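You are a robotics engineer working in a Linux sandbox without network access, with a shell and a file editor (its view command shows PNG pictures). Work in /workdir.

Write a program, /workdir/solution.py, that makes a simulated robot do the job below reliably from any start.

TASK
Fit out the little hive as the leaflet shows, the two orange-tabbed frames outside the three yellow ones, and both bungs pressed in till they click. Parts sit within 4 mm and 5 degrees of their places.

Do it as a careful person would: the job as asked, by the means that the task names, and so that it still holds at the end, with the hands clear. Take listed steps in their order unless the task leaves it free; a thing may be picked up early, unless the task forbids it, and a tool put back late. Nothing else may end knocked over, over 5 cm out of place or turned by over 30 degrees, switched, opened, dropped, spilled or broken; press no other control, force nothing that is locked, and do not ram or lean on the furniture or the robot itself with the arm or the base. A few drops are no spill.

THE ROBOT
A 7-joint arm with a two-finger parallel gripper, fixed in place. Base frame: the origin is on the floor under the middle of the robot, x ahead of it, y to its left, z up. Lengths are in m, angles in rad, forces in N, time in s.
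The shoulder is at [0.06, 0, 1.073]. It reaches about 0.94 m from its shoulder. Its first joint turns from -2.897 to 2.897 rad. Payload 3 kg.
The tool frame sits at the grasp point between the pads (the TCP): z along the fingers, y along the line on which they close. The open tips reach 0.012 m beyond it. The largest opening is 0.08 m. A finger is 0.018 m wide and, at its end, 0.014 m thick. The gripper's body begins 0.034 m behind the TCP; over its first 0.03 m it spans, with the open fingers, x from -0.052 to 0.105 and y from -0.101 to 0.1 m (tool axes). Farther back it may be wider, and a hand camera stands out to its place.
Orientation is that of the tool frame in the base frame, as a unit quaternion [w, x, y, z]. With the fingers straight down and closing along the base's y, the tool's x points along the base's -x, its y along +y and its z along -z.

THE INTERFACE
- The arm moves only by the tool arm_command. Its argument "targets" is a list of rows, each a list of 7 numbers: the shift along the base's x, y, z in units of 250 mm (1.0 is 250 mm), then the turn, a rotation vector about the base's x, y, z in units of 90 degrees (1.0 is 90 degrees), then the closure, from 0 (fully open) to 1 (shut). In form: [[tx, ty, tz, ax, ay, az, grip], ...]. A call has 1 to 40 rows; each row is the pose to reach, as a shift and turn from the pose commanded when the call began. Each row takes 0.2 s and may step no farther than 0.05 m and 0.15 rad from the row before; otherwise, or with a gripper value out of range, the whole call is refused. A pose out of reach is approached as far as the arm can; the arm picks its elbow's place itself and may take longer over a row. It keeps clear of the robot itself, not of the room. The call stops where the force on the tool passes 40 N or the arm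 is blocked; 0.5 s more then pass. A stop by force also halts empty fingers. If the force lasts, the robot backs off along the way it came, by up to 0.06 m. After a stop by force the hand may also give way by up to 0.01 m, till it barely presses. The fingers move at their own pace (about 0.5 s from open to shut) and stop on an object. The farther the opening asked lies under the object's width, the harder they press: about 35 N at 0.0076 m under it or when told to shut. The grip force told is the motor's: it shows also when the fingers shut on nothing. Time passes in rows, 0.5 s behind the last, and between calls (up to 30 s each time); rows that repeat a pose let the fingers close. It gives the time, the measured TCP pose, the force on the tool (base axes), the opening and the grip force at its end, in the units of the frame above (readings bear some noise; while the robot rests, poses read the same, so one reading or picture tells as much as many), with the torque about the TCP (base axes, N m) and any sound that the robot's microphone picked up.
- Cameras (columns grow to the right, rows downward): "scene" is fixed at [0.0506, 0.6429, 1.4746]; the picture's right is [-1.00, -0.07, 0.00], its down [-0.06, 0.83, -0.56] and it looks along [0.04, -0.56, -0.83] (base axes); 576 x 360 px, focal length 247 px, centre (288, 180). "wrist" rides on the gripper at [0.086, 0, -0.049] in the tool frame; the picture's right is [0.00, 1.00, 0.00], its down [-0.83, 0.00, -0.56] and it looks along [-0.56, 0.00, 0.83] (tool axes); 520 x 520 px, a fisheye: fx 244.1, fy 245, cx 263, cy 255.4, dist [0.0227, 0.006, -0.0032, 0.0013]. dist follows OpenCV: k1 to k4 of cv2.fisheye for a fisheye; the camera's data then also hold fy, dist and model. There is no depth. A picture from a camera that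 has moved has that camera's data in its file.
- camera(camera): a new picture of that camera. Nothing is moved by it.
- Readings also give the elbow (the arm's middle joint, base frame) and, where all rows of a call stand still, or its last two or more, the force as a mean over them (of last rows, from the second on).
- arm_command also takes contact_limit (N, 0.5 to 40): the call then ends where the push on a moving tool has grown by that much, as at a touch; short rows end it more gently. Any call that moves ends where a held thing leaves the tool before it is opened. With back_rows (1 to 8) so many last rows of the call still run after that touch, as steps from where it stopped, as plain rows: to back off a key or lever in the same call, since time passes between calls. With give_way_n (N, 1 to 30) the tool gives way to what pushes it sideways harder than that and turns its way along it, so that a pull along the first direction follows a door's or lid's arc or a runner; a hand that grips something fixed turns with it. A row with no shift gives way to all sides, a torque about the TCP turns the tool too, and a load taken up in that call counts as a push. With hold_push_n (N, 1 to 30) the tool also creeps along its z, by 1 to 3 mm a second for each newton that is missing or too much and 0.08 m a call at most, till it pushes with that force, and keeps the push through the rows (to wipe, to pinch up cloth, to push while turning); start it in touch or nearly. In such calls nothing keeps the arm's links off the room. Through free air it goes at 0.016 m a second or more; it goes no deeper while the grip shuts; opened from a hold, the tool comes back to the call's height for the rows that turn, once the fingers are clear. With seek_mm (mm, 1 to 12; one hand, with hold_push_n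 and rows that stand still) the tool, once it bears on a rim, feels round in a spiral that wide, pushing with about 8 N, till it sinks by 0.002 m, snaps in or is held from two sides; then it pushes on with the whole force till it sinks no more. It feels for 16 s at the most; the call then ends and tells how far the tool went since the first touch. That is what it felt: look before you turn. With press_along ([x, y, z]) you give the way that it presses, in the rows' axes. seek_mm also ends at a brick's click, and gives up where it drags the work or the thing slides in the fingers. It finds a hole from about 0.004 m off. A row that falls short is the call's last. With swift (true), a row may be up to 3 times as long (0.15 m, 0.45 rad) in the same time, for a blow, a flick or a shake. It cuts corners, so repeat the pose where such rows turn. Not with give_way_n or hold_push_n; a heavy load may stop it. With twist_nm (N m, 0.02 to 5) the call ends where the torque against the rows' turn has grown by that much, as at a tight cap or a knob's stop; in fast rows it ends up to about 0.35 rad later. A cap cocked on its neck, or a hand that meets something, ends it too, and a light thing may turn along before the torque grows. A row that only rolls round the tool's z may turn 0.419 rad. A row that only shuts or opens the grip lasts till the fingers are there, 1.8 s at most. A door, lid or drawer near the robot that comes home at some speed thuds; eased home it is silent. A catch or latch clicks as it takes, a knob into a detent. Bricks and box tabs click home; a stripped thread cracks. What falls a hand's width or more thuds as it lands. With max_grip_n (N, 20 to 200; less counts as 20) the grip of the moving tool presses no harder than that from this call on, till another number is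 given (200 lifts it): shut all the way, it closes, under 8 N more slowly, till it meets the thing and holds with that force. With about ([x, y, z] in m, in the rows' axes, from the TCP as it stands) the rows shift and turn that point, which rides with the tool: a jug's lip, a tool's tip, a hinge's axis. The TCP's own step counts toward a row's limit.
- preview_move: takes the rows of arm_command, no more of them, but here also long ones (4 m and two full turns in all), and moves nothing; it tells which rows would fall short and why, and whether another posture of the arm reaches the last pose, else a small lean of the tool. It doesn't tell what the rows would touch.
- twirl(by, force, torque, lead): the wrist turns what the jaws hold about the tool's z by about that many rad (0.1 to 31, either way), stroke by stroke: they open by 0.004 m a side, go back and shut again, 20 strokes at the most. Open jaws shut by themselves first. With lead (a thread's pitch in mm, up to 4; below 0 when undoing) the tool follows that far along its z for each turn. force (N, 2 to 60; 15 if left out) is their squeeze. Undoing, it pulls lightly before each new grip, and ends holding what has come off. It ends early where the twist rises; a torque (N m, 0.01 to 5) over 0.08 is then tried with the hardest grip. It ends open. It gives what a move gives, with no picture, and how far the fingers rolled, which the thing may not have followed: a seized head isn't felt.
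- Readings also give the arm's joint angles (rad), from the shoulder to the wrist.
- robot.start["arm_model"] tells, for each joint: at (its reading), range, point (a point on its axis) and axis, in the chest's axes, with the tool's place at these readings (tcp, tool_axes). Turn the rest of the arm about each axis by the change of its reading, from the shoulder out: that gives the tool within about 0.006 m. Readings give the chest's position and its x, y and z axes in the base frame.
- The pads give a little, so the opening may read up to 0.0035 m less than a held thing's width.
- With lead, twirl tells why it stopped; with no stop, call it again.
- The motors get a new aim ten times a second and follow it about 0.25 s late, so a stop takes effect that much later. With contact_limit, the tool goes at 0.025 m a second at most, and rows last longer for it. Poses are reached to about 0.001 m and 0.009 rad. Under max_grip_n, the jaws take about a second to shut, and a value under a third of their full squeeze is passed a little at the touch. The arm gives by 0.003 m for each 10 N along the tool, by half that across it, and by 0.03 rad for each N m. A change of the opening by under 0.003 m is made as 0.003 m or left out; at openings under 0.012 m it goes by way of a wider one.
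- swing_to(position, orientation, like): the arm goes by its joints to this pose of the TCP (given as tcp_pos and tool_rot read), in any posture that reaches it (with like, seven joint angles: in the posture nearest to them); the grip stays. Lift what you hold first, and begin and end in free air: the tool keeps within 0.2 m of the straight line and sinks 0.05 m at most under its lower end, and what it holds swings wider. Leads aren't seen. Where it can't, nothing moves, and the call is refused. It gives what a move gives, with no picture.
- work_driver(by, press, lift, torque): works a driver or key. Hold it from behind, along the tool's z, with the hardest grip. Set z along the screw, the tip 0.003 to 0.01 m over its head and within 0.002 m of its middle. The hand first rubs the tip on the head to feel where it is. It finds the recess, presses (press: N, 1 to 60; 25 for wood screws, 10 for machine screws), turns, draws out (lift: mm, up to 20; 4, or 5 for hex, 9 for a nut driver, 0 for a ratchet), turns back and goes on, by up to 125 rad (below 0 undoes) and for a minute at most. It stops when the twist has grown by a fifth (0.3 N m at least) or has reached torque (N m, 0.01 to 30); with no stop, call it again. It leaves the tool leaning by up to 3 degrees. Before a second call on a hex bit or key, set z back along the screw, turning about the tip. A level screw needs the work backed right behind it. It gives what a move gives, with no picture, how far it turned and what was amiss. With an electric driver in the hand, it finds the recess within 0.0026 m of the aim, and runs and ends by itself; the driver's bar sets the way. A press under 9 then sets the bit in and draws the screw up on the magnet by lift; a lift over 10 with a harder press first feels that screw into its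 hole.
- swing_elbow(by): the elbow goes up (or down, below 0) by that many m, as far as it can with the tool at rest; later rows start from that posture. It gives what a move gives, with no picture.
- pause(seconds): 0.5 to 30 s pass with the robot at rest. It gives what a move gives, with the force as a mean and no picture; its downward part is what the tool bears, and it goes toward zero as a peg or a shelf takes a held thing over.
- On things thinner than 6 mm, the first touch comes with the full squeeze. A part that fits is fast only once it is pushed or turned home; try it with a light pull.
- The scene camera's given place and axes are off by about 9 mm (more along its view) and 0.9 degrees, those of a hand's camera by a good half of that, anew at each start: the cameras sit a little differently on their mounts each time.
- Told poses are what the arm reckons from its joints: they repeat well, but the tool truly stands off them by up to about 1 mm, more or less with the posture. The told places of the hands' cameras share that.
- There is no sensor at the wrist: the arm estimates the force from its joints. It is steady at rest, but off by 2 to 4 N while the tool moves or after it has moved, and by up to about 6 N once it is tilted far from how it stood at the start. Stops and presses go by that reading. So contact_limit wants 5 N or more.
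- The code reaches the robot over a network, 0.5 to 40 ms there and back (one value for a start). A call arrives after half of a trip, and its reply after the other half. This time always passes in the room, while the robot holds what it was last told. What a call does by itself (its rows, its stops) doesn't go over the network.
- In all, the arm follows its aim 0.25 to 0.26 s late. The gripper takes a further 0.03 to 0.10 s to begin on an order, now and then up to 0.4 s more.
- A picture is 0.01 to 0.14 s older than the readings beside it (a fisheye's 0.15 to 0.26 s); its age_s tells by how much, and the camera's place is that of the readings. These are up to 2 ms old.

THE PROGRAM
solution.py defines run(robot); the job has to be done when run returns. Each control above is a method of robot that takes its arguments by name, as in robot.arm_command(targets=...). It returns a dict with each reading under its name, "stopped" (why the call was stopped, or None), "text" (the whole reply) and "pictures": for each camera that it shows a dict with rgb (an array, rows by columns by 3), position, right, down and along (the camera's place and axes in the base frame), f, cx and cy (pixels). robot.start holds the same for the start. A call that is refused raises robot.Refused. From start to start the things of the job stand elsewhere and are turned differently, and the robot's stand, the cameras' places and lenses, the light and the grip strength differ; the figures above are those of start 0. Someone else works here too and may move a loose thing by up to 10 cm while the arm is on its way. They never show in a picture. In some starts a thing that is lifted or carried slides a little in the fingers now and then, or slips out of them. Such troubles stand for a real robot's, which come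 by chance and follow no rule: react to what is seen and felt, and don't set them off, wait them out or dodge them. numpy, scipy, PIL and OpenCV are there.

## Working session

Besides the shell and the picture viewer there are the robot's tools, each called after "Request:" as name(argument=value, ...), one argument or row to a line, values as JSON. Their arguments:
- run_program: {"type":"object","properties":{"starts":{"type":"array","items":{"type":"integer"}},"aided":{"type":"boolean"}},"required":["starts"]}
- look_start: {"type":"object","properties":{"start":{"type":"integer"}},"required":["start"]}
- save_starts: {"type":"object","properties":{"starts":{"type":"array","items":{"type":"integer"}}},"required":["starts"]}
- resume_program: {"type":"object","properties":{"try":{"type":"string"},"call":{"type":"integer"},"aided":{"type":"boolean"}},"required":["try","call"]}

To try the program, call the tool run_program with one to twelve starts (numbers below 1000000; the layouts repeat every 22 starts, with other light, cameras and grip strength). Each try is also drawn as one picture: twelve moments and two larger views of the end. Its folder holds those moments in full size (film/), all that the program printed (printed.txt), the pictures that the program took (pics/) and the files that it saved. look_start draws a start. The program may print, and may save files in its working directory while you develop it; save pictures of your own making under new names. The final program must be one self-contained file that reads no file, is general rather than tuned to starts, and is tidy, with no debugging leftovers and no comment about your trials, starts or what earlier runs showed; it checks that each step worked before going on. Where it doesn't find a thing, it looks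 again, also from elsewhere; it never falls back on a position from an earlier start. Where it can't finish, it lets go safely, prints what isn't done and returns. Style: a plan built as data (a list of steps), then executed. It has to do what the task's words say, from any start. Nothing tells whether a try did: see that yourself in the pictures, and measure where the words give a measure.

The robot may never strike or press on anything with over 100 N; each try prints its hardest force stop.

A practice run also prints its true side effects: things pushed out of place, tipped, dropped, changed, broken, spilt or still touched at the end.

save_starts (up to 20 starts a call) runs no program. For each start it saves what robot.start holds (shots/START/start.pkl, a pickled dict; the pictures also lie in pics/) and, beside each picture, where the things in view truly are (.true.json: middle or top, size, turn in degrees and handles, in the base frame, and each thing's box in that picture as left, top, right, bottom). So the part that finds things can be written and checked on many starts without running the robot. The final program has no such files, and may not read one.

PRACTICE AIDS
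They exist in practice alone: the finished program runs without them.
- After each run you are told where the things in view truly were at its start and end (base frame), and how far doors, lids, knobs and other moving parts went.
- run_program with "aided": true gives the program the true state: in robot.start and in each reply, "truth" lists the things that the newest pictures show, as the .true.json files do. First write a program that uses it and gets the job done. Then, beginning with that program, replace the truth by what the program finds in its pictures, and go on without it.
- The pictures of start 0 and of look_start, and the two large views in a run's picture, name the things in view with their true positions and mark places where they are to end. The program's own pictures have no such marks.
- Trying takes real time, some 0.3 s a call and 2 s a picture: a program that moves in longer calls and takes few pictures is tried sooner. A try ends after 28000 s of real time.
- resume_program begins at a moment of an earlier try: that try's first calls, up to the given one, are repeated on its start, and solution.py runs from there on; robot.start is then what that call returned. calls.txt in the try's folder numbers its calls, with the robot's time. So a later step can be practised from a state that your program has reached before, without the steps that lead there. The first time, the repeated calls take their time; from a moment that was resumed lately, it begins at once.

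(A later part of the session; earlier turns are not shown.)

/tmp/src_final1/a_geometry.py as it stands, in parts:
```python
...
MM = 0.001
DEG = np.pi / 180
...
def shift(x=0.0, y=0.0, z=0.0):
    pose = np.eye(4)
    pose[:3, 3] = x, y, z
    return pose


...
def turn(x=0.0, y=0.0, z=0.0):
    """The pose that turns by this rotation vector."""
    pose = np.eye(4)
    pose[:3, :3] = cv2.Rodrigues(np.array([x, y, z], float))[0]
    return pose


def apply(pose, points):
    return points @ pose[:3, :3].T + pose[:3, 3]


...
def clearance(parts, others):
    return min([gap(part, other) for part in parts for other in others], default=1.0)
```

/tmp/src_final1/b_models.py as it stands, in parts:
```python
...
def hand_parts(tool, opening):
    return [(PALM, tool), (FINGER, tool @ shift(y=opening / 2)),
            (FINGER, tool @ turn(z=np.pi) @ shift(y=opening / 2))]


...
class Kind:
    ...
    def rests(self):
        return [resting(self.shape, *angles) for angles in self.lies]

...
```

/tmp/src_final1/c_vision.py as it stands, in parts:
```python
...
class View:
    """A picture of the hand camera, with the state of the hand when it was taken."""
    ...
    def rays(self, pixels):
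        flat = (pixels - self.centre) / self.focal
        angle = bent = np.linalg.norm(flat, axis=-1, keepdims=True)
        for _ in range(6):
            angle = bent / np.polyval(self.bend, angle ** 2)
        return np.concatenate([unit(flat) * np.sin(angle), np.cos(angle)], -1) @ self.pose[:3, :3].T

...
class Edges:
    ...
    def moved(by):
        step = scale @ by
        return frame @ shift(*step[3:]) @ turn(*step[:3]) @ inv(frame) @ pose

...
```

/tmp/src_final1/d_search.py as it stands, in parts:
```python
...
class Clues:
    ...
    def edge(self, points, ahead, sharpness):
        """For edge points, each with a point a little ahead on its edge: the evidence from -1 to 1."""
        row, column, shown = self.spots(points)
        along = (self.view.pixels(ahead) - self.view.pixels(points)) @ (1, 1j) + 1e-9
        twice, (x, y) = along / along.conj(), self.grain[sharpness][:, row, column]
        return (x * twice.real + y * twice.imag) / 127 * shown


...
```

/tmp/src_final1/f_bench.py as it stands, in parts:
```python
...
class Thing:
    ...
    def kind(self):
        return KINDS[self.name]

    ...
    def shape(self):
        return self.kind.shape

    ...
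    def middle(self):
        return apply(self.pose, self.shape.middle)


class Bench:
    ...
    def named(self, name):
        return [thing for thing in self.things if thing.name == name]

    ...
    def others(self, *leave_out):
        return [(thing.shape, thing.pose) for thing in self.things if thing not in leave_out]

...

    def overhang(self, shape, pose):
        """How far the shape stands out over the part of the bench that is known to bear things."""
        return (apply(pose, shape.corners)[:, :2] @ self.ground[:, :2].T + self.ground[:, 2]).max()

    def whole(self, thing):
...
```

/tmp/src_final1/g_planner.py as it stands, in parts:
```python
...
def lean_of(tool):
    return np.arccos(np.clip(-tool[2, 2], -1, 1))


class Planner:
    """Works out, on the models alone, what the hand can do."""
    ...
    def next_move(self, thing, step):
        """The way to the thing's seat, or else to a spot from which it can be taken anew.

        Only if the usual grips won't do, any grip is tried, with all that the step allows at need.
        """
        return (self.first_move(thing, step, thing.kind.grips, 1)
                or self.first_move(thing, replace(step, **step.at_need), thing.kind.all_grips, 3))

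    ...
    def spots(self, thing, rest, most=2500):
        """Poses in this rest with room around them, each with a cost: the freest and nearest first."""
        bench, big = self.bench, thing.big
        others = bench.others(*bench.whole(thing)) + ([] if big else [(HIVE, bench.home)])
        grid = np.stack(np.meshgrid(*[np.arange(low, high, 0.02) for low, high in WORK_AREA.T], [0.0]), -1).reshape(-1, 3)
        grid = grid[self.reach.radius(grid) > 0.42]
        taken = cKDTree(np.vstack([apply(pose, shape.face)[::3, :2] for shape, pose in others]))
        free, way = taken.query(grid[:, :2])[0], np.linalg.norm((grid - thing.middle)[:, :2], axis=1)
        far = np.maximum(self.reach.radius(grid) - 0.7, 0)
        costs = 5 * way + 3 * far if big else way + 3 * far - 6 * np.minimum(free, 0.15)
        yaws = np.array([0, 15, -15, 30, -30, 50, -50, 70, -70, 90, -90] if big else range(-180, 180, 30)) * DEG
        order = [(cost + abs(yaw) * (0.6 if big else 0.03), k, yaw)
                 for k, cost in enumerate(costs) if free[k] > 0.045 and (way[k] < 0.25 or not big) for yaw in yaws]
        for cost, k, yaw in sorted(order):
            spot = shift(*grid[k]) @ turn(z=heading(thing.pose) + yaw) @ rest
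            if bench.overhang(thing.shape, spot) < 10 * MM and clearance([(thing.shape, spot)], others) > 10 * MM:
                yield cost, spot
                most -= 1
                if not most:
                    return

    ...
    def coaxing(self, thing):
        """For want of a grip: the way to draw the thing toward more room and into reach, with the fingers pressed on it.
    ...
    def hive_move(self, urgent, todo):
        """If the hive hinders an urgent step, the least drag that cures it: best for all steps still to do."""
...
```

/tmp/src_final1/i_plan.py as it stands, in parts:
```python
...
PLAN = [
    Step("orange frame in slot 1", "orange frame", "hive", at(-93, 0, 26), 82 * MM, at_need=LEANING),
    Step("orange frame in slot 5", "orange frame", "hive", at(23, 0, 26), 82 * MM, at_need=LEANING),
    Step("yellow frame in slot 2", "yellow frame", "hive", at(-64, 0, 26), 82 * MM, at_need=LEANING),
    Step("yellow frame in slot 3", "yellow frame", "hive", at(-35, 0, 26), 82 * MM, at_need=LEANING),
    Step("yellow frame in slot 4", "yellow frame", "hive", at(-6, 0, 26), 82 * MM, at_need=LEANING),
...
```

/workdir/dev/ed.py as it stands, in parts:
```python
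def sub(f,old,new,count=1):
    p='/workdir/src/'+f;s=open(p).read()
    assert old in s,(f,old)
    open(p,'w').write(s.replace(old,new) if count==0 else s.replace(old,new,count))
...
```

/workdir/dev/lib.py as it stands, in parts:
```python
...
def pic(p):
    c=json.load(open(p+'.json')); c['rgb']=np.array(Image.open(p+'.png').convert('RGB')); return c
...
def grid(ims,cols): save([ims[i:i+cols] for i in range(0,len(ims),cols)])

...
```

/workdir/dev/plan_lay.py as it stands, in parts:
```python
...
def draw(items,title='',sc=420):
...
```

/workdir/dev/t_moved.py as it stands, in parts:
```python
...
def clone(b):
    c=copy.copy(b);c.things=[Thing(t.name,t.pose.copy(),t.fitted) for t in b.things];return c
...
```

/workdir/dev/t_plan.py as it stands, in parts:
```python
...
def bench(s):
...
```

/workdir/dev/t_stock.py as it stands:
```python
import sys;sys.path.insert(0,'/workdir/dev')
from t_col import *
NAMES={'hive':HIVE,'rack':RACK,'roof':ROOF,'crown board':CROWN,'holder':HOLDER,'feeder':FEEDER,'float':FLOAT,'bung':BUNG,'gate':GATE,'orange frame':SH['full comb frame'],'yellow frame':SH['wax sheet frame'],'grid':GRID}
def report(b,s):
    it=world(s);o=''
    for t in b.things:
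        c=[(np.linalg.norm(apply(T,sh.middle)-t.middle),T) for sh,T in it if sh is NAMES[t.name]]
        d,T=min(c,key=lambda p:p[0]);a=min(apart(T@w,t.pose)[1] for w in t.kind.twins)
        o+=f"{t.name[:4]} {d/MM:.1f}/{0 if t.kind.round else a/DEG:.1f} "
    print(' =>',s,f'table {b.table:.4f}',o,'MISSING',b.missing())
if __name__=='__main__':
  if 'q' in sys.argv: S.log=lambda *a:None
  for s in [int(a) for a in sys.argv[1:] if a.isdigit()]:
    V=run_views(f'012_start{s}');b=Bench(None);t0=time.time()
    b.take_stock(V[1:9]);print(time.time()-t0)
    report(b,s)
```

View /workdir/dev/m.png

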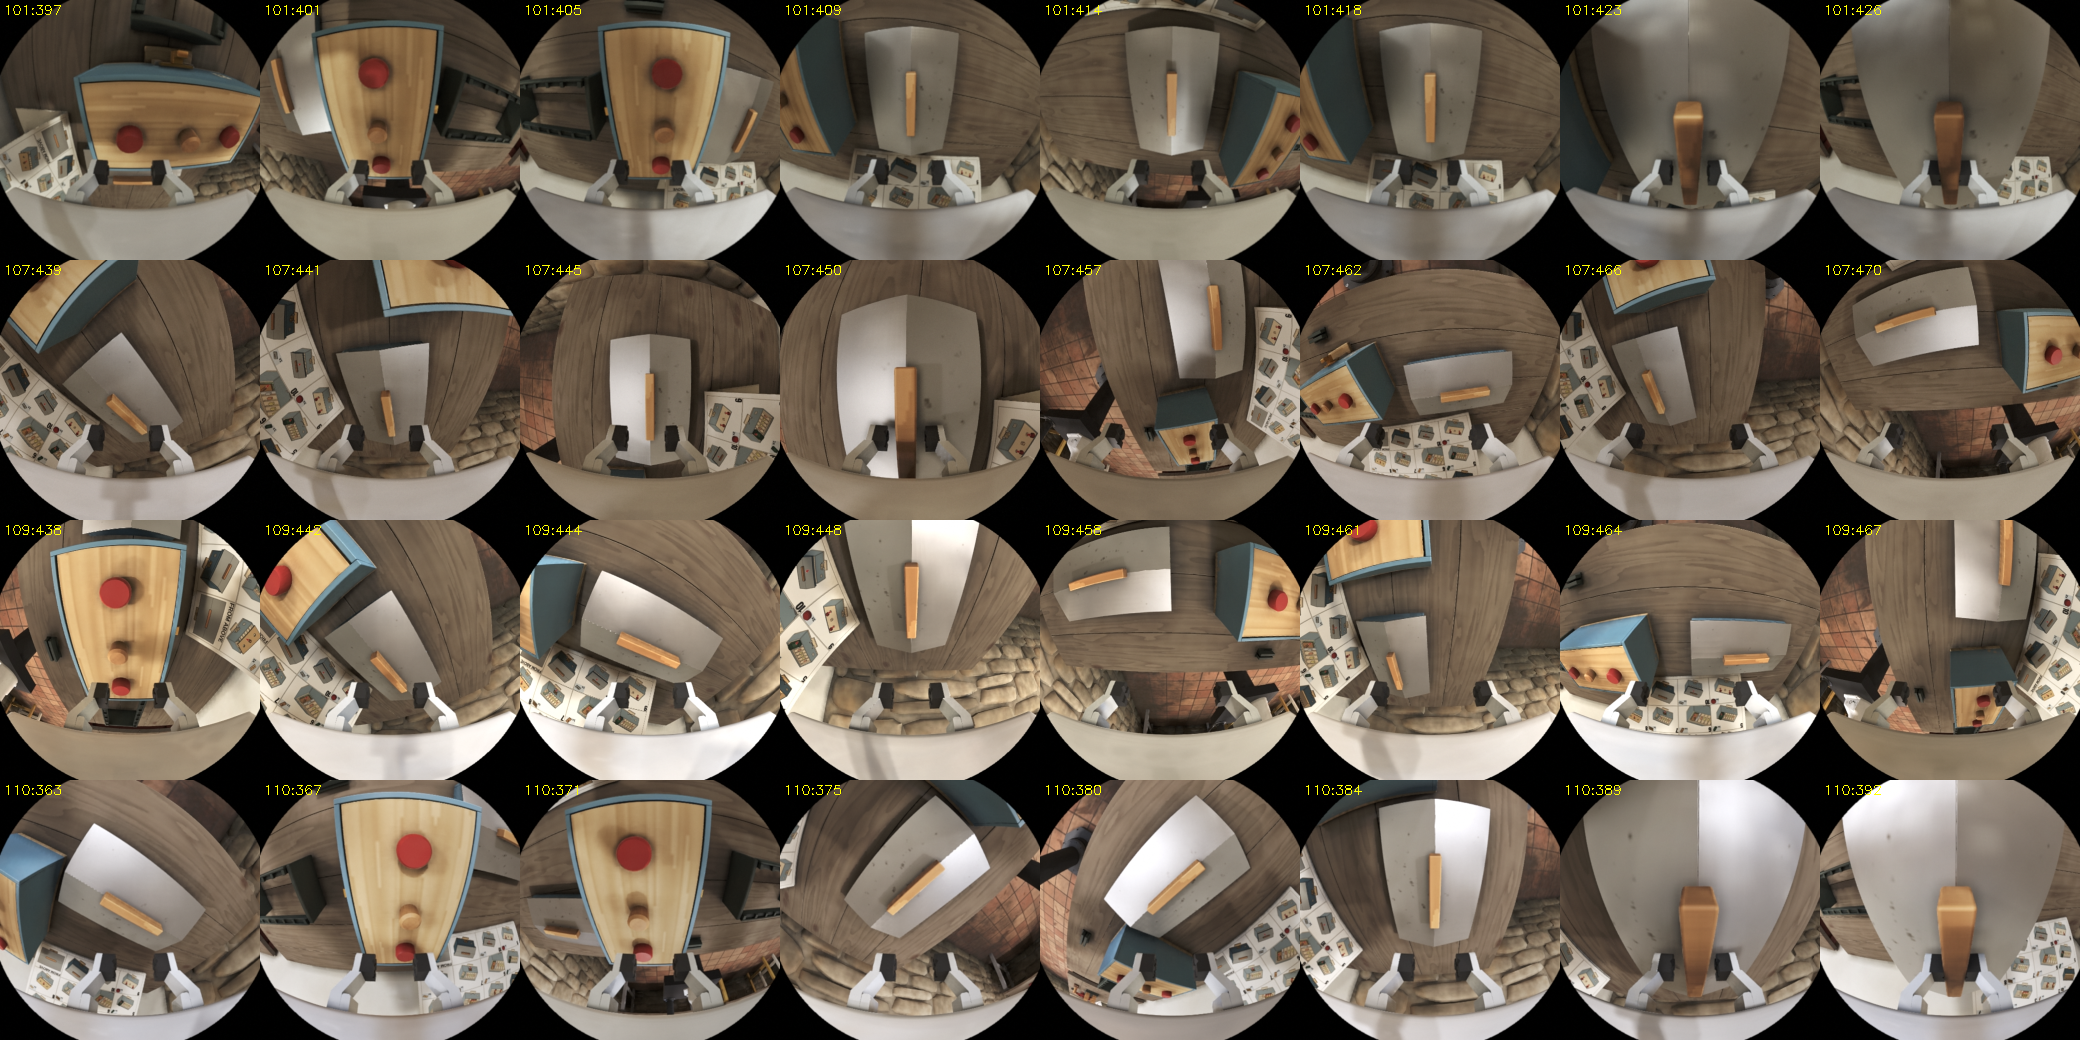

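```bash
cd /workdir && cat dev/t_drop.py dev/t_home.py dev/t_plan.py dev/plan_lay.py; sed -n 1,200p dev/lib.py
```

```text
"""drop each part in a random rest near where it stood, or on its way to the hive; is there a route?"""
import sys;sys.path.insert(0,'/workdir/dev')
from t_moved import *
seed=int(sys.argv[2]) if len(sys.argv)>2 else 0
for s in eval(sys.argv[1]):
    b=bench(s);rng=np.random.default_rng(s+100*seed)
    for n,st in enumerate(PLAN[:12]):
        w=Planner(b).hive_move(PLAN[n:] if st.covers else PLAN[n:n+1],PLAN[n:])
        if w: b.moved(b.hive,w.rest)
        th=[t for t in b.named(st.part) if not t.fitted][0]
        for rep in range({6:2,7:2,8:3,10:1,11:1}.get(n,0)):
            for _ in range(300):
                a=rng.uniform(0,7);p=th.middle+rng.uniform(0,.6)*(b.hive.middle-th.middle)*(rng.random()<.5)+rng.uniform(0,.08)*np.array([np.cos(a),np.sin(a),0])
                k=rng.integers(len(th.kind.rests));T=shift(*p[:2],b.table)@turn(z=rng.uniform(0,7))@th.kind.rests[k]
                if clearance([(th.shape,T)],b.others(th))>1*MM and b.overhang(th.shape,T)<30*MM: break
            bb=clone(b);t=bb.things[b.things.index(th)];t.pose=T;t1=time.time()
            g,near=min((gap((th.shape,T),(x.shape,x.pose),.08),x.name) for x in b.things if x is not th)
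            keep=clone(bb);o,ok=route(bb,n,t)
            print(f'{s:2d} {st.part:8s} rest {k} gap {g/MM:2.0f} {near:12s} {o} ({time.time()-t1:.0f}s)',flush=True)
            if not ok: pickle.dump(([(x.name,x.pose,x.fitted) for x in keep.things],n,b.things.index(th)),open(f'/tmp/stuck_{s}_{n}_{seed}{rep}.pkl','wb'))
        th.pose=b.named(st.base)[0].pose@st.seat;th.fitted=True
"""whole plan offline through Job.choose"""
import sys;sys.path.insert(0,'/workdir/dev')
from t_moved import *
for s in eval(sys.argv[1]):
    b=bench(s);j=Job.__new__(Job);j.bench,j.planner,j.plan,j.done,j.tidy_moves,j.taken=b,Planner(b),PLAN,{},TIDY_MOVES,None
    b.find_again=lambda *a:None;j.locate_neighbours=lambda t:None
    o=f'{s:2d} ';t0=time.time()
    try:
      for n,st in enumerate(PLAN):
        for k in range(14):
            th,w=j.choose(st);j.taken=th
            if w.final: th.pose=j.base(st).pose@st.seat;th.fitted=True;j.done[st]=th;break
            d,a=apart(th.pose,w.rest);o+=f'{n}:{th.name[:4]}({d/MM:.0f},{a/DEG:.0f}) ';b.moved(th,w.rest)
        else: o+='LOOP '
    except Trouble as t: o+='STUCK '+str(t)
    print(o,'| end %.0f mm %.0f deg'%(np.linalg.norm(apply(b.home,HIVE.middle)-b.hive.middle)/MM,apart(b.home,b.hive.pose)[1]/DEG),f'{time.time()-t0:.0f}s',flush=True)
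import sys;sys.path.insert(0,'/workdir/dev')
from t_stock import *
class FakeArm:
    def __init__(s,st): s.reach=Reach(st)
def bench(s):
    st=pickle.load(open(f'shots/{s}/start.pkl','rb'));b=Bench(FakeArm(st))
    for sh,T in world(s):
        n=[k for k,v in NAMES.items() if v is sh][0]
        T=T.copy()
        if sh is HIVE or abs(apply(T,sh.corners)[:,2].min()-0.74)<0.002: T[2,3]+=0.74-apply(T,sh.corners)[:,2].min()
        b.things.append(Thing(n,T))
    b.stake_out();b.home=b.hive.pose
    return b
if __name__=='__main__':
  for s in eval(sys.argv[1]):
    b=bench(s);P=Planner(b);o=f'{s:2d} ';t0=time.time()
    for st in PLAN:
        base=b.named(st.base)[0];seat=base.pose@st.seat
        th=[t for t in b.named(st.part) if not t.fitted][0]
        goals=[(raised(seat@turn(x=st.slant)@w,f),f/0.02) for w in th.kind.twins for f in np.arange(0,st.fall+MM,4*MM)]
        G=[g for g in th.kind.grips if g.square]
        w=P.best(th,th.pose,goals,G)
        if w: o+=f'{st.part[:2]}{lean_of(w.goal@w.grip.pose)/DEG:.0f}/{(w.opening-w.grip.width)/2/MM:.0f} '
        else:
            a=P.best(th,th.pose,[(th.pose,0)],th.kind.grips); c=any(P.best(th,g,[(g,0)],G) for g,_ in goals)
            o+=f"{st.part[:2].upper()}[{'%.0f'%(lean_of(th.pose@a.grip.pose)/DEG) if a else 'NOPICK'}{',r%.0f'%(np.arcsin(abs((th.pose@a.grip.pose)[2,1]))/DEG) if a and not a.grip.square else ''}{'' if c else ' NOSEAT'}] "
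        th.pose=seat;th.fitted=True
    print(o,f'{time.time()-t0:.0f}s',flush=True)
import sys;sys.path.insert(0,'/workdir/dev')
from t_col import *
import pickle
def draw(items,title='',sc=420):
    im=np.full((int(.72*sc),int(1.15*sc),3),255,np.uint8)
    P=lambda p:np.c_[(0.8-p[:,1])*sc,(1.02-p[:,0])*sc].astype(np.int32)
    for r in (0.53,0.79): cv2.circle(im,tuple(int(v) for v in P(np.array([[0.06,0]]))[0]),int(r*sc),(200,200,200),1)
    col={'blue':(80,140,220),'wood':(200,160,100),'dark':(60,60,60),'green':(0,140,0),'red':(230,0,0),'gold':(220,150,0),'pine':(230,210,150),'cork':(170,110,50),'slate':(150,150,170),'metal':(255,0,255),'hand':(0,0,0)}
    for sh,T in items:
        for c,pc in zip(sh.colours,sh.pieces):
            h=cv2.convexHull(P(apply(T,pc)))
            if c=='hand': cv2.polylines(im,[h],True,(0,0,0))
            else: cv2.fillConvexPoly(im,h,col.get(c,(180,180,0)))
    cv2.putText(im,title,(3,20),0,0.6,(0,0,0),2)
    return im
if __name__=='__main__':
    ims=[]
    for s in range(22):
        it=world(s);st=pickle.load(open(f'shots/{s}/start.pkl','rb'));R=Reach(st)
        T=[T for sh,T in it if sh is ROOF][0]
        ang=wrap(2*(heading(T)-R.azimuth(T[:3,3])))/2/DEG
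        print(s,'shoulder',R.shoulder.round(3),'roof r %.3f ang %.0f'%(R.radius(T[:3,3]),ang))
        ims.append(draw(it,str(s)))
    grid(ims,4)
import sys,glob,json,os,time
import numpy as np,cv2
from PIL import Image
os.chdir('/workdir')
src=''.join(open(f).read() for f in sorted(glob.glob('src/*.py')))
import types
S=types.ModuleType('S'); sys.modules['S']=S; open('/tmp/S.py','w').write(src); exec(compile(src,'/tmp/S.py','exec'),S.__dict__)
globals().update({k:v for k,v in S.__dict__.items() if not k.startswith('__')})
def pic(p):
    c=json.load(open(p+'.json')); c['rgb']=np.array(Image.open(p+'.png').convert('RGB')); return c
_c=pic('start0/pics/000_wrist'); 
def _told(c):
    T=shift(*c['position']); T[:3,:3]=Rotation.from_matrix(np.array([c['right'],c['down'],c['along']]).T).as_matrix(); return T
def tool_of(r):
    q=r['tool_rot']; T=shift(*r['tcp_pos']); T[:3,:3]=Rotation.from_quat([*q[1:],q[0]]).as_matrix(); return T
def run_views(run,mount=np.zeros(6),opening=0.08):
    import pickle
    d=glob.glob(f'runs/{run}')+glob.glob(f'runs/{run}_*'); d=d[0]; s=int(d.split('start')[1])
    fs=sorted(glob.glob(d+'/pics/*wrist.png'),key=lambda f:int(f.split('/')[-1].split('_')[0])); cs=[pic(f[:-4]) for f in fs]
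    st=pickle.load(open(f'shots/{s if os.path.exists(f"shots/{s}") else s%22}/start.pkl','rb'))
    M=inv(_told(st['pictures']['wrist']))@tool_of(st)
    return [View(c,_told(c)@M,opening,mount) for c in cs]
def truth(s):
    th={}
    for c in ('scene','wrist'):
        for t in json.load(open(f'shots/{s}/pics/000_{c}.true.json'))['things']: th[(t['name'],tuple(t['centre']))]=t
    return list(th.values())
def true_pose(t,shape):
    R=turn(z=t['yaw']*DEG)
    if t['tilt'] and 'gate' in t['name']: R=R@turn(x=t['tilt']*DEG)
    return shift(*t['centre'])@R@shift(*-shape.middle)
def overlay(view,items,n=640,pad=1.15,gain=1.4,others=(),dots=True,centre=None,radius=None):
    sh,T=items[0]; c=apply(T,sh.middle if centre is None else np.array(centre)*MM); rad=(sh.radius if radius is None else radius*MM)*pad
    d=unit(c-view.eye); u=unit(np.cross(d,[0,0,1.]) if abs(d[2])<0.97 else np.cross(d,view.pose[:3,1])); v=np.cross(d,u)
    a=(np.arange(n)+.5)/n*2*rad-rad
    P=c+a[None,:,None]*u+a[:,None,None]*v
    m=view.pixels(P).astype(np.float32); im=cv2.remap(view.rgb,m[...,0],m[...,1],cv2.INTER_CUBIC)
    im=np.clip(255*(im/255.)**(1/gain),0,255).astype(np.uint8)
    L=np.linalg.norm(c-view.eye)
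    for sh,T in items:
        if not dots: break
        i=visible_edges(sh,T,view,others); p=apply(T,sh.edge[i])-view.eye; p=p*(L/(p@d))[:,None]
        for x,y in zip((p@u+rad)/2/rad*n-.5,(p@v+rad)/2/rad*n-.5):
            if abs(x)<3000 and abs(y)<3000: cv2.circle(im,(int(x*16),int(y*16)),20,(255,0,0),-1,cv2.LINE_AA,4)
    return im
def save(rows,f='dev/m.png'):
    rs=[]
    for r in rows:
        if not len(r): continue
        h=max(i.shape[0] for i in r); rs.append(np.hstack([np.pad(i,((0,h-i.shape[0]),(0,4),(0,0))) for i in r]))
    w=max(r.shape[1] for r in rs)
    Image.fromarray(np.vstack([np.pad(r,((0,4),(0,w-r.shape[1]),(0,0))) for r in rs])).save(f)
def grid(ims,cols): save([ims[i:i+cols] for i in range(0,len(ims),cols)])

def refine_model(shape,T,V,sym=(0,1),others=(),show=True,free=(2,3,4),widths=(3,2,1.5,1,1),minw=6):
    """solve for a shift of each axis-aligned plane (mm)"""
    E=[Edges(shape,T,v,others,6) for v in V]; E=[e for e in E if len(e.index)>3]
    keys={}
    def key(p,n):
        a=int(np.abs(n).argmax())
        if abs(n[a])<0.999:
            if shape.smooth.any() and abs(n[2])<0.01: return ('r',round(float(np.hypot(p[0] if abs(p[0])<.04 else abs(p[0])-.07,p[1]))*1000),1),1
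            return ('s',round(float(p@n)*1000,1),round(abs(n[2]),1)),1
        c=round(p[a]*1000,2); s=int(np.sign(n[a]))
        if a in sym and c<0: return ('xyz'[a],-c,-s),1
        return ('xyz'[a],c,s),1
    rows=[]
    for e in E:
        r=[]
        for k,i in enumerate(e.index):
            p=shape.edge[i];n1,n2=shape.one[i],shape.two[i];g=e.rate[k]@T[:3,:3]
            if shape.smooth[i]: r.append([(keys.setdefault(key(p,unit(n1+n2)+[0.01,0.05,0])[0],len(keys)),g@unit(n1+n2))]);continue
            A=np.linalg.pinv(np.array([n1,n2]))
            r.append([(keys.setdefault(key(p,n)[0],len(keys)),g@A[:,j]) for j,n in enumerate((n1,n2))])
        rows.append(r)
    Js=[]
    for e,r in zip(E,rows):
        J=np.zeros((len(r),len(keys)))
        for k,x in enumerate(r):
            for j,g in x: J[k,j]+=g*0.0015
        Js.append(np.c_[J,(e.jacobian(T)*[.02,.02,.02,.002,.002,.002])[:,list(free)]])
    a=settle(E,Js,np.zeros(Js[0].shape[1]),widths)
    W=sum((J**2).T@e.match(J@a,1)[1] for e,J in zip(E,Js))
    if show:
        print(' | '.join(f"{k[0]}{k[1]:g}{'+' if k[2]>0 else '-'} -> {k[1]+(k[2] if k[0] in 'xyz' else 1)*a[j]*1.5:.1f} ({W[j]:.0f})" for k,j in sorted(keys.items()) if W[j]>minw))
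        print('pose',np.round(a[len(keys):]*np.array([1.146,1.146,1.146,2,2,2])[list(free)],2))
    return a

def state(run,n):
    import pickle
    return pickle.load(open((glob.glob(f'runs/{run}')+glob.glob(f'runs/{run}*'))[0]+f'/state{n}.pkl','rb'))
def named_views(run,opening=0.08):
    d=(glob.glob(f'runs/{run}')+glob.glob(f'runs/{run}*'))[0]
    V=run_views(run,state(run,0)['mount'],opening)
    return dict(zip([int(os.path.basename(f).split('_')[0]) for f in sorted(glob.glob(d+'/pics/*wrist.png'),key=lambda f:int(f.split('/')[-1].split('_')[0]))],V))
```

```bash
cd /workdir && cat dev/t_moved.py | head -40; cat > dev/t_edge.py <<'E'
import sys;sys.path.insert(0,'/workdir/dev')
from lib import *
c=pic('runs/043_start106/pics/406_wrist');v=View(c,np.eye(4),0.08,np.zeros(6))
for px in [(519-188,519-340),(519-205,519-220),(519-178,519-480),(519-257,519-343)]:
    r=v.rays(np.array([px],float))[0];print((v.eye+r*(0.74-v.eye[2])/r[2]).round(3))
E
python3 dev/t_edge.py
```

```text
"""at each step, displace the part by 4..10 cm (several samples, the most cramped first) and see whether a route exists"""
import sys;sys.path.insert(0,'/workdir/dev')
from t_plan import *
S.log=lambda *a:None
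def route(b,n,only=None):
    P=Planner(b);st=PLAN[n];todo=PLAN[n:];o=''
    for k in range(6):
        w=P.hive_move(todo if st.covers else todo[:1],todo)
        if w: d,a=apart(b.hive.pose,w.goal);o+=f'HIVE {d/MM:.0f}mm {a/DEG:.0f}deg ';b.moved(b.hive,w.rest);continue
        th=only or [t for t in b.named(st.part) if not t.fitted][0]
        w=P.next_move(th,st)
        if not w:
            t0=time.time();w=P.coaxing(th)
            if not w: return o+'STUCK',False
            o+="COAX"+f"({time.time()-t0:.0f}s)"
        tag=f'{lean_of(th.pose@w.grip.pose)/DEG:.0f}>{lean_of(w.goal@w.grip.pose)/DEG:.0f}'+('' if w.grip in th.kind.grips else 'odd')
        if w.final: th.pose=b.named(st.base)[0].pose@st.seat;th.fitted=True;return o+tag,True
        o+=f'[{tag} {apart(th.pose,w.goal)[0]/MM:.0f}] ';th.pose=w.rest
    return o+'LOOP',False
def clone(b):
    c=copy.copy(b);c.things=[Thing(t.name,t.pose.copy(),t.fitted) for t in b.things];return c
if __name__=='__main__':
  seed=int(sys.argv[2]) if len(sys.argv)>2 else 0
  for s in eval(sys.argv[1]):
    b=bench(s);rng=np.random.default_rng(s+100*seed);t0=time.time()
    for n,st in enumerate(PLAN):
        if n>=6:
            w=Planner(b).hive_move(PLAN[n:] if st.covers else PLAN[n:n+1],PLAN[n:])
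            if w: b.moved(b.hive,w.rest)
            th=[t for t in b.named(st.part) if not t.fitted][0];c=[]
            for _ in range(200):
                a=rng.uniform(0,7);T=shift(*(rng.uniform(.04,.1)*np.array([np.cos(a),np.sin(a),0])))@th.pose
                room=clearance([(th.shape,T)],b.others(th))
                if room>3*MM and b.overhang(th.shape,T)<30*MM and b.arm.reach.radius(T[:3,3])<max(.8,b.arm.reach.radius(th.pose[:3,3])):
                    c.append((min(gap((th.shape,T),o,.06) for o in b.others(th) if o[0].high[2]>.045 or o[1][2,3]>.8),T))
                if len(c)==6: break
            if c:
                g,T=min(c,key=lambda p:p[0]);bb=clone(b);t=bb.things[b.things.index(th)];t.pose=T;t1=time.time()
                near=min((x for x in b.things if x is not th),key=lambda x:gap((th.shape,T),(x.shape,x.pose),.06)).name
                keep=clone(bb);o,ok=route(bb,n,t)
[0.414 0.391 0.74 ]
[0.414 0.553 0.74 ]
[0.414 0.255 0.74 ]
[0.483 0.39  0.74 ]
```

```bash
cd /workdir && cat > dev/t_spots.py <<'E'
"""set-down spots: how far from the table's front edge?  usual gate, and dropped small parts"""
import sys;sys.path.insert(0,'/workdir/dev')
from t_moved import *
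def route2(b,n,th,edge):
    P=Planner(b);st=PLAN[n];o=[]
    for k in range(6):
        w=P.next_move(th,st) or P.coaxing(th)
        if not w: return o+['STUCK']
        if w.final: return o
        th.pose=w.rest;o.append(f'{(th.middle[0]-edge)/MM:.0f}@{lean_of(w.goal@w.grip.pose)/DEG:.0f}'+('' if w.grip.width else 'coax'))
    return o+['LOOP']
for s in eval(sys.argv[1]):
    b=bench(s);rng=np.random.default_rng(s);edge=b.named('rack')[0].pose[0,3]-0.291;out=f'{s:2d} '
    for n,st in enumerate(PLAN[:12]):
        w=Planner(b).hive_move(PLAN[n:] if st.covers else PLAN[n:n+1],PLAN[n:])
        if w: b.moved(b.hive,w.rest)
        th=[t for t in b.named(st.part) if not t.fitted][0]
        for k in {6:[1],7:[1],8:[None,2],10:[3],11:[1,3]}.get(n,[]):
            T=th.pose
            for _ in range(300*(k is not None)):
                a=rng.uniform(0,7);p=th.middle+rng.uniform(0,.05)*np.array([np.cos(a),np.sin(a),0])
                T=shift(*p[:2],b.table)@turn(z=rng.uniform(0,7))@th.kind.rests[k]
                if clearance([(th.shape,T)],b.others(th))>1*MM and b.overhang(th.shape,T)<10*MM: break
            bb=clone(b);t=bb.things[b.things.index(th)];t.pose=T
            out+=f'{st.part[:4]}{"" if k is None else k}[{",".join(route2(bb,n,t,edge))}] '
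        th.pose=b.named(st.base)[0].pose@st.seat;th.fitted=True
    print(out,flush=True)
E
export OMP_NUM_THREADS=1 OPENBLAS_NUM_THREADS=1
(timeout 570 python3 dev/t_spots.py 'range(0,11)' > /tmp/sp_a0.txt 2>&1 & timeout 570 python3 dev/t_spots.py 'range(11,22)' > /tmp/sp_b0.txt 2>&1; wait); cat /tmp/sp_a0.txt /tmp/sp_b0.txt
```

```text
 0 feed1[136@54] floa1[96@49] gate[96@14] gate2[96@2] bung3[76@23,76@32,56@12] bung1[] bung3[36@8,36@36,36@12] 
 1 feed1[106@33] floa1[106@45] gate[86@16] gate2[] bung3[46@46,46@22] bung1[294@0coax,336@20coax,313@20coax,336@20coax,313@20coax,336@20coax,LOOP] bung3[STUCK] 
 2 feed1[126@35] floa1[126@1,126@30] gate[46@1] gate2[46@0,66@52,46@1] bung3[26@36,26@12] bung1[] bung3[66@36,66@12] 
 3 feed1[116@28,116@35] floa1[76@60] gate[36@9] gate2[36@5] bung3[16@35,16@12] bung1[] bung3[76@0,36@46,36@22] 
11 feed1[186@15,186@54] floa1[86@45] gate[86@14] gate2[86@0,86@52] bung3[46@11,46@2,46@46,46@12] bung1[46@42] bung3[46@14,46@32,46@12] 
12 feed1[136@56] floa1[96@45] gate[] gate2[96@52] bung3[72@20coax,36@46,36@12] bung1[68@20coax,36@30] bung3[36@14,36@35,36@12] 
13 feed1[126@57] floa1[86@45] gate[66@29] gate2[86@21] bung3[26@0,26@35,26@22] bung1[] bung3[26@35,26@12] 
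14 feed1[146@49] floa1[126@60] gate[66@14] gate2[] bung3[46@5,46@36,26@12] bung1[26@30] bung3[26@50,26@12] 
```

```bash
cd /workdir && pgrep -af python3; md5sum solution.py /tmp/solution_final1.py; diff -rq src /tmp/src_final1; cat /tmp/sp_a0.txt /tmp/sp_b0.txt
```

```text
75a35ffbc21729a7b56bff264aade8fd  solution.py
75a35ffbc21729a7b56bff264aade8fd  /tmp/solution_final1.py
 0 feed1[136@54] floa1[96@49] gate[96@14] gate2[96@2] bung3[76@23,76@32,56@12] bung1[] bung3[36@8,36@36,36@12] 
 1 feed1[106@33] floa1[106@45] gate[86@16] gate2[] bung3[46@46,46@22] bung1[294@0coax,336@20coax,313@20coax,336@20coax,313@20coax,336@20coax,LOOP] bung3[STUCK] 
 2 feed1[126@35] floa1[126@1,126@30] gate[46@1] gate2[46@0,66@52,46@1] bung3[26@36,26@12] bung1[] bung3[66@36,66@12] 
 3 feed1[116@28,116@35] floa1[76@60] gate[36@9] gate2[36@5] bung3[16@35,16@12] bung1[] bung3[76@0,36@46,36@22] 
11 feed1[186@15,186@54] floa1[86@45] gate[86@14] gate2[86@0,86@52] bung3[46@11,46@2,46@46,46@12] bung1[46@42] bung3[46@14,46@32,46@12] 
12 feed1[136@56] floa1[96@45] gate[] gate2[96@52] bung3[72@20coax,36@46,36@12] bung1[68@20coax,36@30] bung3[36@14,36@35,36@12] 
13 feed1[126@57] floa1[86@45] gate[66@29] gate2[86@21] bung3[26@0,26@35,26@22] bung1[] bung3[26@35,26@12] 
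14 feed1[146@49] floa1[126@60] gate[66@14] gate2[] bung3[46@5,46@36,26@12] bung1[26@30] bung3[26@50,26@12] 
```

```bash
cd /workdir && cat > /tmp/e.py <<'E'
import sys; sys.path.insert(0,'/workdir/dev')
from ed import *
sub('g_planner.py','''        """Poses in this rest with room around them, each with a cost: the freest and nearest first."""
''','''        """Poses in this rest, each with a cost: first the nearest with room around them, well in from the bench's edge."""
''')
sub('g_planner.py','''        costs = 5 * way + 3 * far if big else way + 3 * far - 6 * np.minimum(free, 0.15)
''','''        brink = np.maximum(bench.outside(grid) + 0.1, 0)
        costs = 5 * way + 3 * far if big else way + 3 * far - 6 * np.minimum(free, 0.15) + 12 * brink
''')
sub('f_bench.py','''    def overhang(self, shape, pose):
        """How far the shape stands out over the part of the bench that is known to bear things."""
        return (apply(pose, shape.corners)[:, :2] @ self.ground[:, :2].T + self.ground[:, 2]).max()
''','''    def outside(self, points):
        """How far the points lie outside the part of the bench that is known to bear things; below zero inside."""
        return (points[:, :2] @ self.ground[:, :2].T + self.ground[:, 2]).max(1)

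    def overhang(self, shape, pose):
        return self.outside(apply(pose, shape.corners)).max()
''')
E
python3 /tmp/e.py
export OMP_NUM_THREADS=1 OPENBLAS_NUM_THREADS=1
(timeout 560 python3 dev/t_spots.py '[0,2,3,1]' > /tmp/sp_a1.txt 2>&1 & timeout 560 python3 dev/t_spots.py '[11,12,13,14]' > /tmp/sp_b1.txt 2>&1; wait); cat /tmp/sp_a1.txt /tmp/sp_b1.txt
```

```text
 0 feed1[156@51] floa1[136@49] gate[136@4] gate2[156@17] bung3[116@23,116@2,136@46,116@22] bung1[] bung3[116@8,116@2,116@46,116@22] 
 2 feed1[126@35] floa1[126@1,126@45] gate[126@1] gate2[126@0,126@52] bung3[126@36,106@32] bung1[] bung3[126@36,106@32] 
 3 feed1[136@28,136@59] floa1[136@60] gate[136@17] gate2[116@5] bung3[96@35,96@12] bung1[] bung3[116@0,116@46,96@32] 
11 feed1[166@15,146@32] floa1[166@45] gate[126@14] gate2[146@0,146@52] bung3[146@31,146@39,146@36,106@32] bung1[106@42] bung3[126@14,126@16,126@50,86@32] 
12 feed1[156@56] floa1[136@45] gate[] gate2[156@52] bung3[72@20coax,116@46,116@32] bung1[68@20coax,96@30] bung3[116@14,136@35,116@22] 
13 feed1[146@57] floa1[126@45] gate[106@19] gate2[106@16] bung3[166@0,166@46,166@32] bung1[] bung3[166@35,166@42] 
```

```bash
cd /workdir && export OMP_NUM_THREADS=1 OPENBLAS_NUM_THREADS=1
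(timeout 570 python3 dev/t_home.py 'range(0,11)' > /tmp/h_a.txt 2>&1 & timeout 570 python3 dev/t_home.py 'range(11,22)' > /tmp/h_b.txt 2>&1; wait); cat /tmp/h_a.txt /tmp/h_b.txt
```

```text
 0 8:gate(289,66) 12:roof(120,0)  | end 0 mm 0 deg 16s
 1 8:gate(77,29) 9:hive(21,70) 9:bung(122,60) 9:hive(21,70)  | end 0 mm 0 deg 159s
 2 8:gate(124,94) 12:roof(70,0)  | end 0 mm 0 deg 11s
 3 8:gate(311,41)  | end 0 mm 0 deg 10s
 4 8:gate(64,122) 12:roof(58,0)  | end 0 mm 0 deg 11s
 5 8:gate(262,0) 12:roof(101,15)  | end 0 mm 0 deg 13s
 6 8:gate(132,94)  | end 0 mm 0 deg 11s
 7  | end 0 mm 0 deg 6s
 8 7:floa(565,30) 8:gate(53,29) 8:gate(76,30)  | end 0 mm 0 deg 32s
 9 8:gate(56,66) 12:roof(114,15)  | end 0 mm 0 deg 18s
10 8:gate(141,122) 12:roof(61,0)  | end 0 mm 0 deg 12s
11 6:hive(53,15) 8:hive(20,0) 8:gate(57,94) 12:roof(120,0)  | end 39 mm 15 deg 34s
12 8:hive(39,0) 12:roof(104,0)  | end 39 mm 0 deg 13s
13 8:gate(233,66)  | end 0 mm 0 deg 15s
14 8:gate(140,94) 12:roof(131,0)  | end 0 mm 0 deg 11s
15 8:gate(107,66)  | end 0 mm 0 deg 10s
16 8:gate(139,151) 12:roof(74,0)  | end 0 mm 0 deg 11s
17 8:gate(238,60) 12:roof(117,0)  | end 0 mm 0 deg 12s
18 8:gate(161,66) 12:roof(84,0)  | end 0 mm 0 deg 13s
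19 8:gate(30,94)  | end 0 mm 0 deg 12s
20 8:gate(117,41) 12:roof(80,0)  | end 0 mm 0 deg 12s
21 8:gate(219,30)  | end 0 mm 0 deg 10s
```

```bash
cd /workdir && export OMP_NUM_THREADS=1 OPENBLAS_NUM_THREADS=1
mkdir -p /tmp/old && rm -rf /tmp/old/* && cp -r /tmp/src_final1 /tmp/old/src && cp -r dev /tmp/old/dev && ln -s /workdir/shots /tmp/old/shots && ln -s /workdir/start0 /tmp/old/start0 && ln -s /workdir/runs /tmp/old/runs && sed -i 's#/workdir#/tmp/old#g; s#/tmp/S.py#/tmp/S_old.py#g' /tmp/old/dev/*.py
cd /tmp/old && (timeout 500 python3 dev/t_home.py '[0,2,3,4,5,6,7,8,9,10]' > /tmp/ho_a.txt 2>&1 & timeout 500 python3 dev/t_home.py 'range(11,22)' > /tmp/ho_b.txt 2>&1; wait); cat /tmp/ho_a.txt /tmp/ho_b.txt
```

```text
 0 8:gate(256,29) 12:roof(120,0)  | end 0 mm 0 deg 13s
 2 8:gate(35,66) 12:roof(70,0)  | end 0 mm 0 deg 11s
 3 8:gate(81,29)  | end 0 mm 0 deg 9s
 4 8:gate(22,41) 12:roof(58,0)  | end 0 mm 0 deg 11s
 5 8:gate(43,0) 12:roof(101,15)  | end 0 mm 0 deg 12s
 6 8:gate(239,29)  | end 0 mm 0 deg 9s
 7  | end 0 mm 0 deg 5s
 8 7:floa(287,0) 8:gate(99,29)  | end 0 mm 0 deg 13s
 9 8:gate(61,66) 12:roof(114,15)  | end 0 mm 0 deg 15s
10 8:gate(167,122) 12:roof(61,0)  | end 0 mm 0 deg 9s
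11 6:hive(53,15) 8:hive(20,0) 8:gate(53,29) 12:roof(120,0)  | end 39 mm 15 deg 32s
12 8:hive(39,0) 12:roof(104,0)  | end 39 mm 0 deg 12s
13 8:gate(175,41)  | end 0 mm 0 deg 13s
14 8:gate(63,41) 12:roof(131,0)  | end 0 mm 0 deg 10s
15 8:gate(53,66)  | end 0 mm 0 deg 9s
16 8:gate(411,66) 12:roof(74,0)  | end 0 mm 0 deg 10s
17 8:gate(170,90) 12:roof(117,0)  | end 0 mm 0 deg 11s
18 8:gate(46,29) 12:roof(84,0)  | end 0 mm 0 deg 10s
19 8:gate(30,94)  | end 0 mm 0 deg 12s
20 8:gate(115,41) 12:roof(80,0)  | end 0 mm 0 deg 10s
21 8:gate(317,4)  | end 0 mm 0 deg 8s
```

```bash
cd /workdir && export OMP_NUM_THREADS=1 OPENBLAS_NUM_THREADS=1 && cat > dev/t_8.py <<'E'
import sys;sys.path.insert(0,'/workdir/dev')
from t_moved import *
from plan_lay import draw
s=int(sys.argv[1]);b=bench(s);ims=[]
for n,st in enumerate(PLAN[:9]):
    th=[t for t in b.named(st.part) if not t.fitted][0]
    while n>=7:
        P=Planner(b);w=P.next_move(th,st)
        it=b.others()+[(th.shape,w.goal)]+hand_parts(th.pose@w.grip.pose,w.opening)[:1]+hand_parts(w.goal@w.grip.pose,w.opening)[:1]
        im=draw(it,f'{n} {w.final}',700);ims.append(im)
        print(n,w.final,w.cost,lean_of(th.pose@w.grip.pose)/DEG,lean_of(w.goal@w.grip.pose)/DEG,w.goal[:3,3].round(3),np.arccos(w.goal[2,2])/DEG,b.outside(w.goal[None,:3,3]))
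        if w.final: break
        th.pose=w.rest
    th.pose=b.named(st.base)[0].pose@st.seat;th.fitted=True
grid(ims,2)
E
timeout 300 python3 dev/t_8.py 8
```

```text
7 False 1.577352427465578 29.99999999999999 29.99999999999999 [0.64 0.2  0.74] 0.0 [-0.14674236]
7 True 0.036071206595569096 0.0 0.0 [0.807 0.117 0.812] 0.0 [-0.07332171]
8 False 5.7466532023624675 14.999999999999995 14.000000000000027 [0.628 0.159 0.744] 60.99999999999999 [-0.12296762]
8 False 4.070798486922218 6.000000000000026 6.000000000000026 [0.654 0.088 0.744] 60.99999999999999 [-0.12626245]
8 True 2.2650144962907195 55.99999999999999 2.499999999999953 [0.734 0.197 0.772] 2.499999999999953 [-0.14228281]
```

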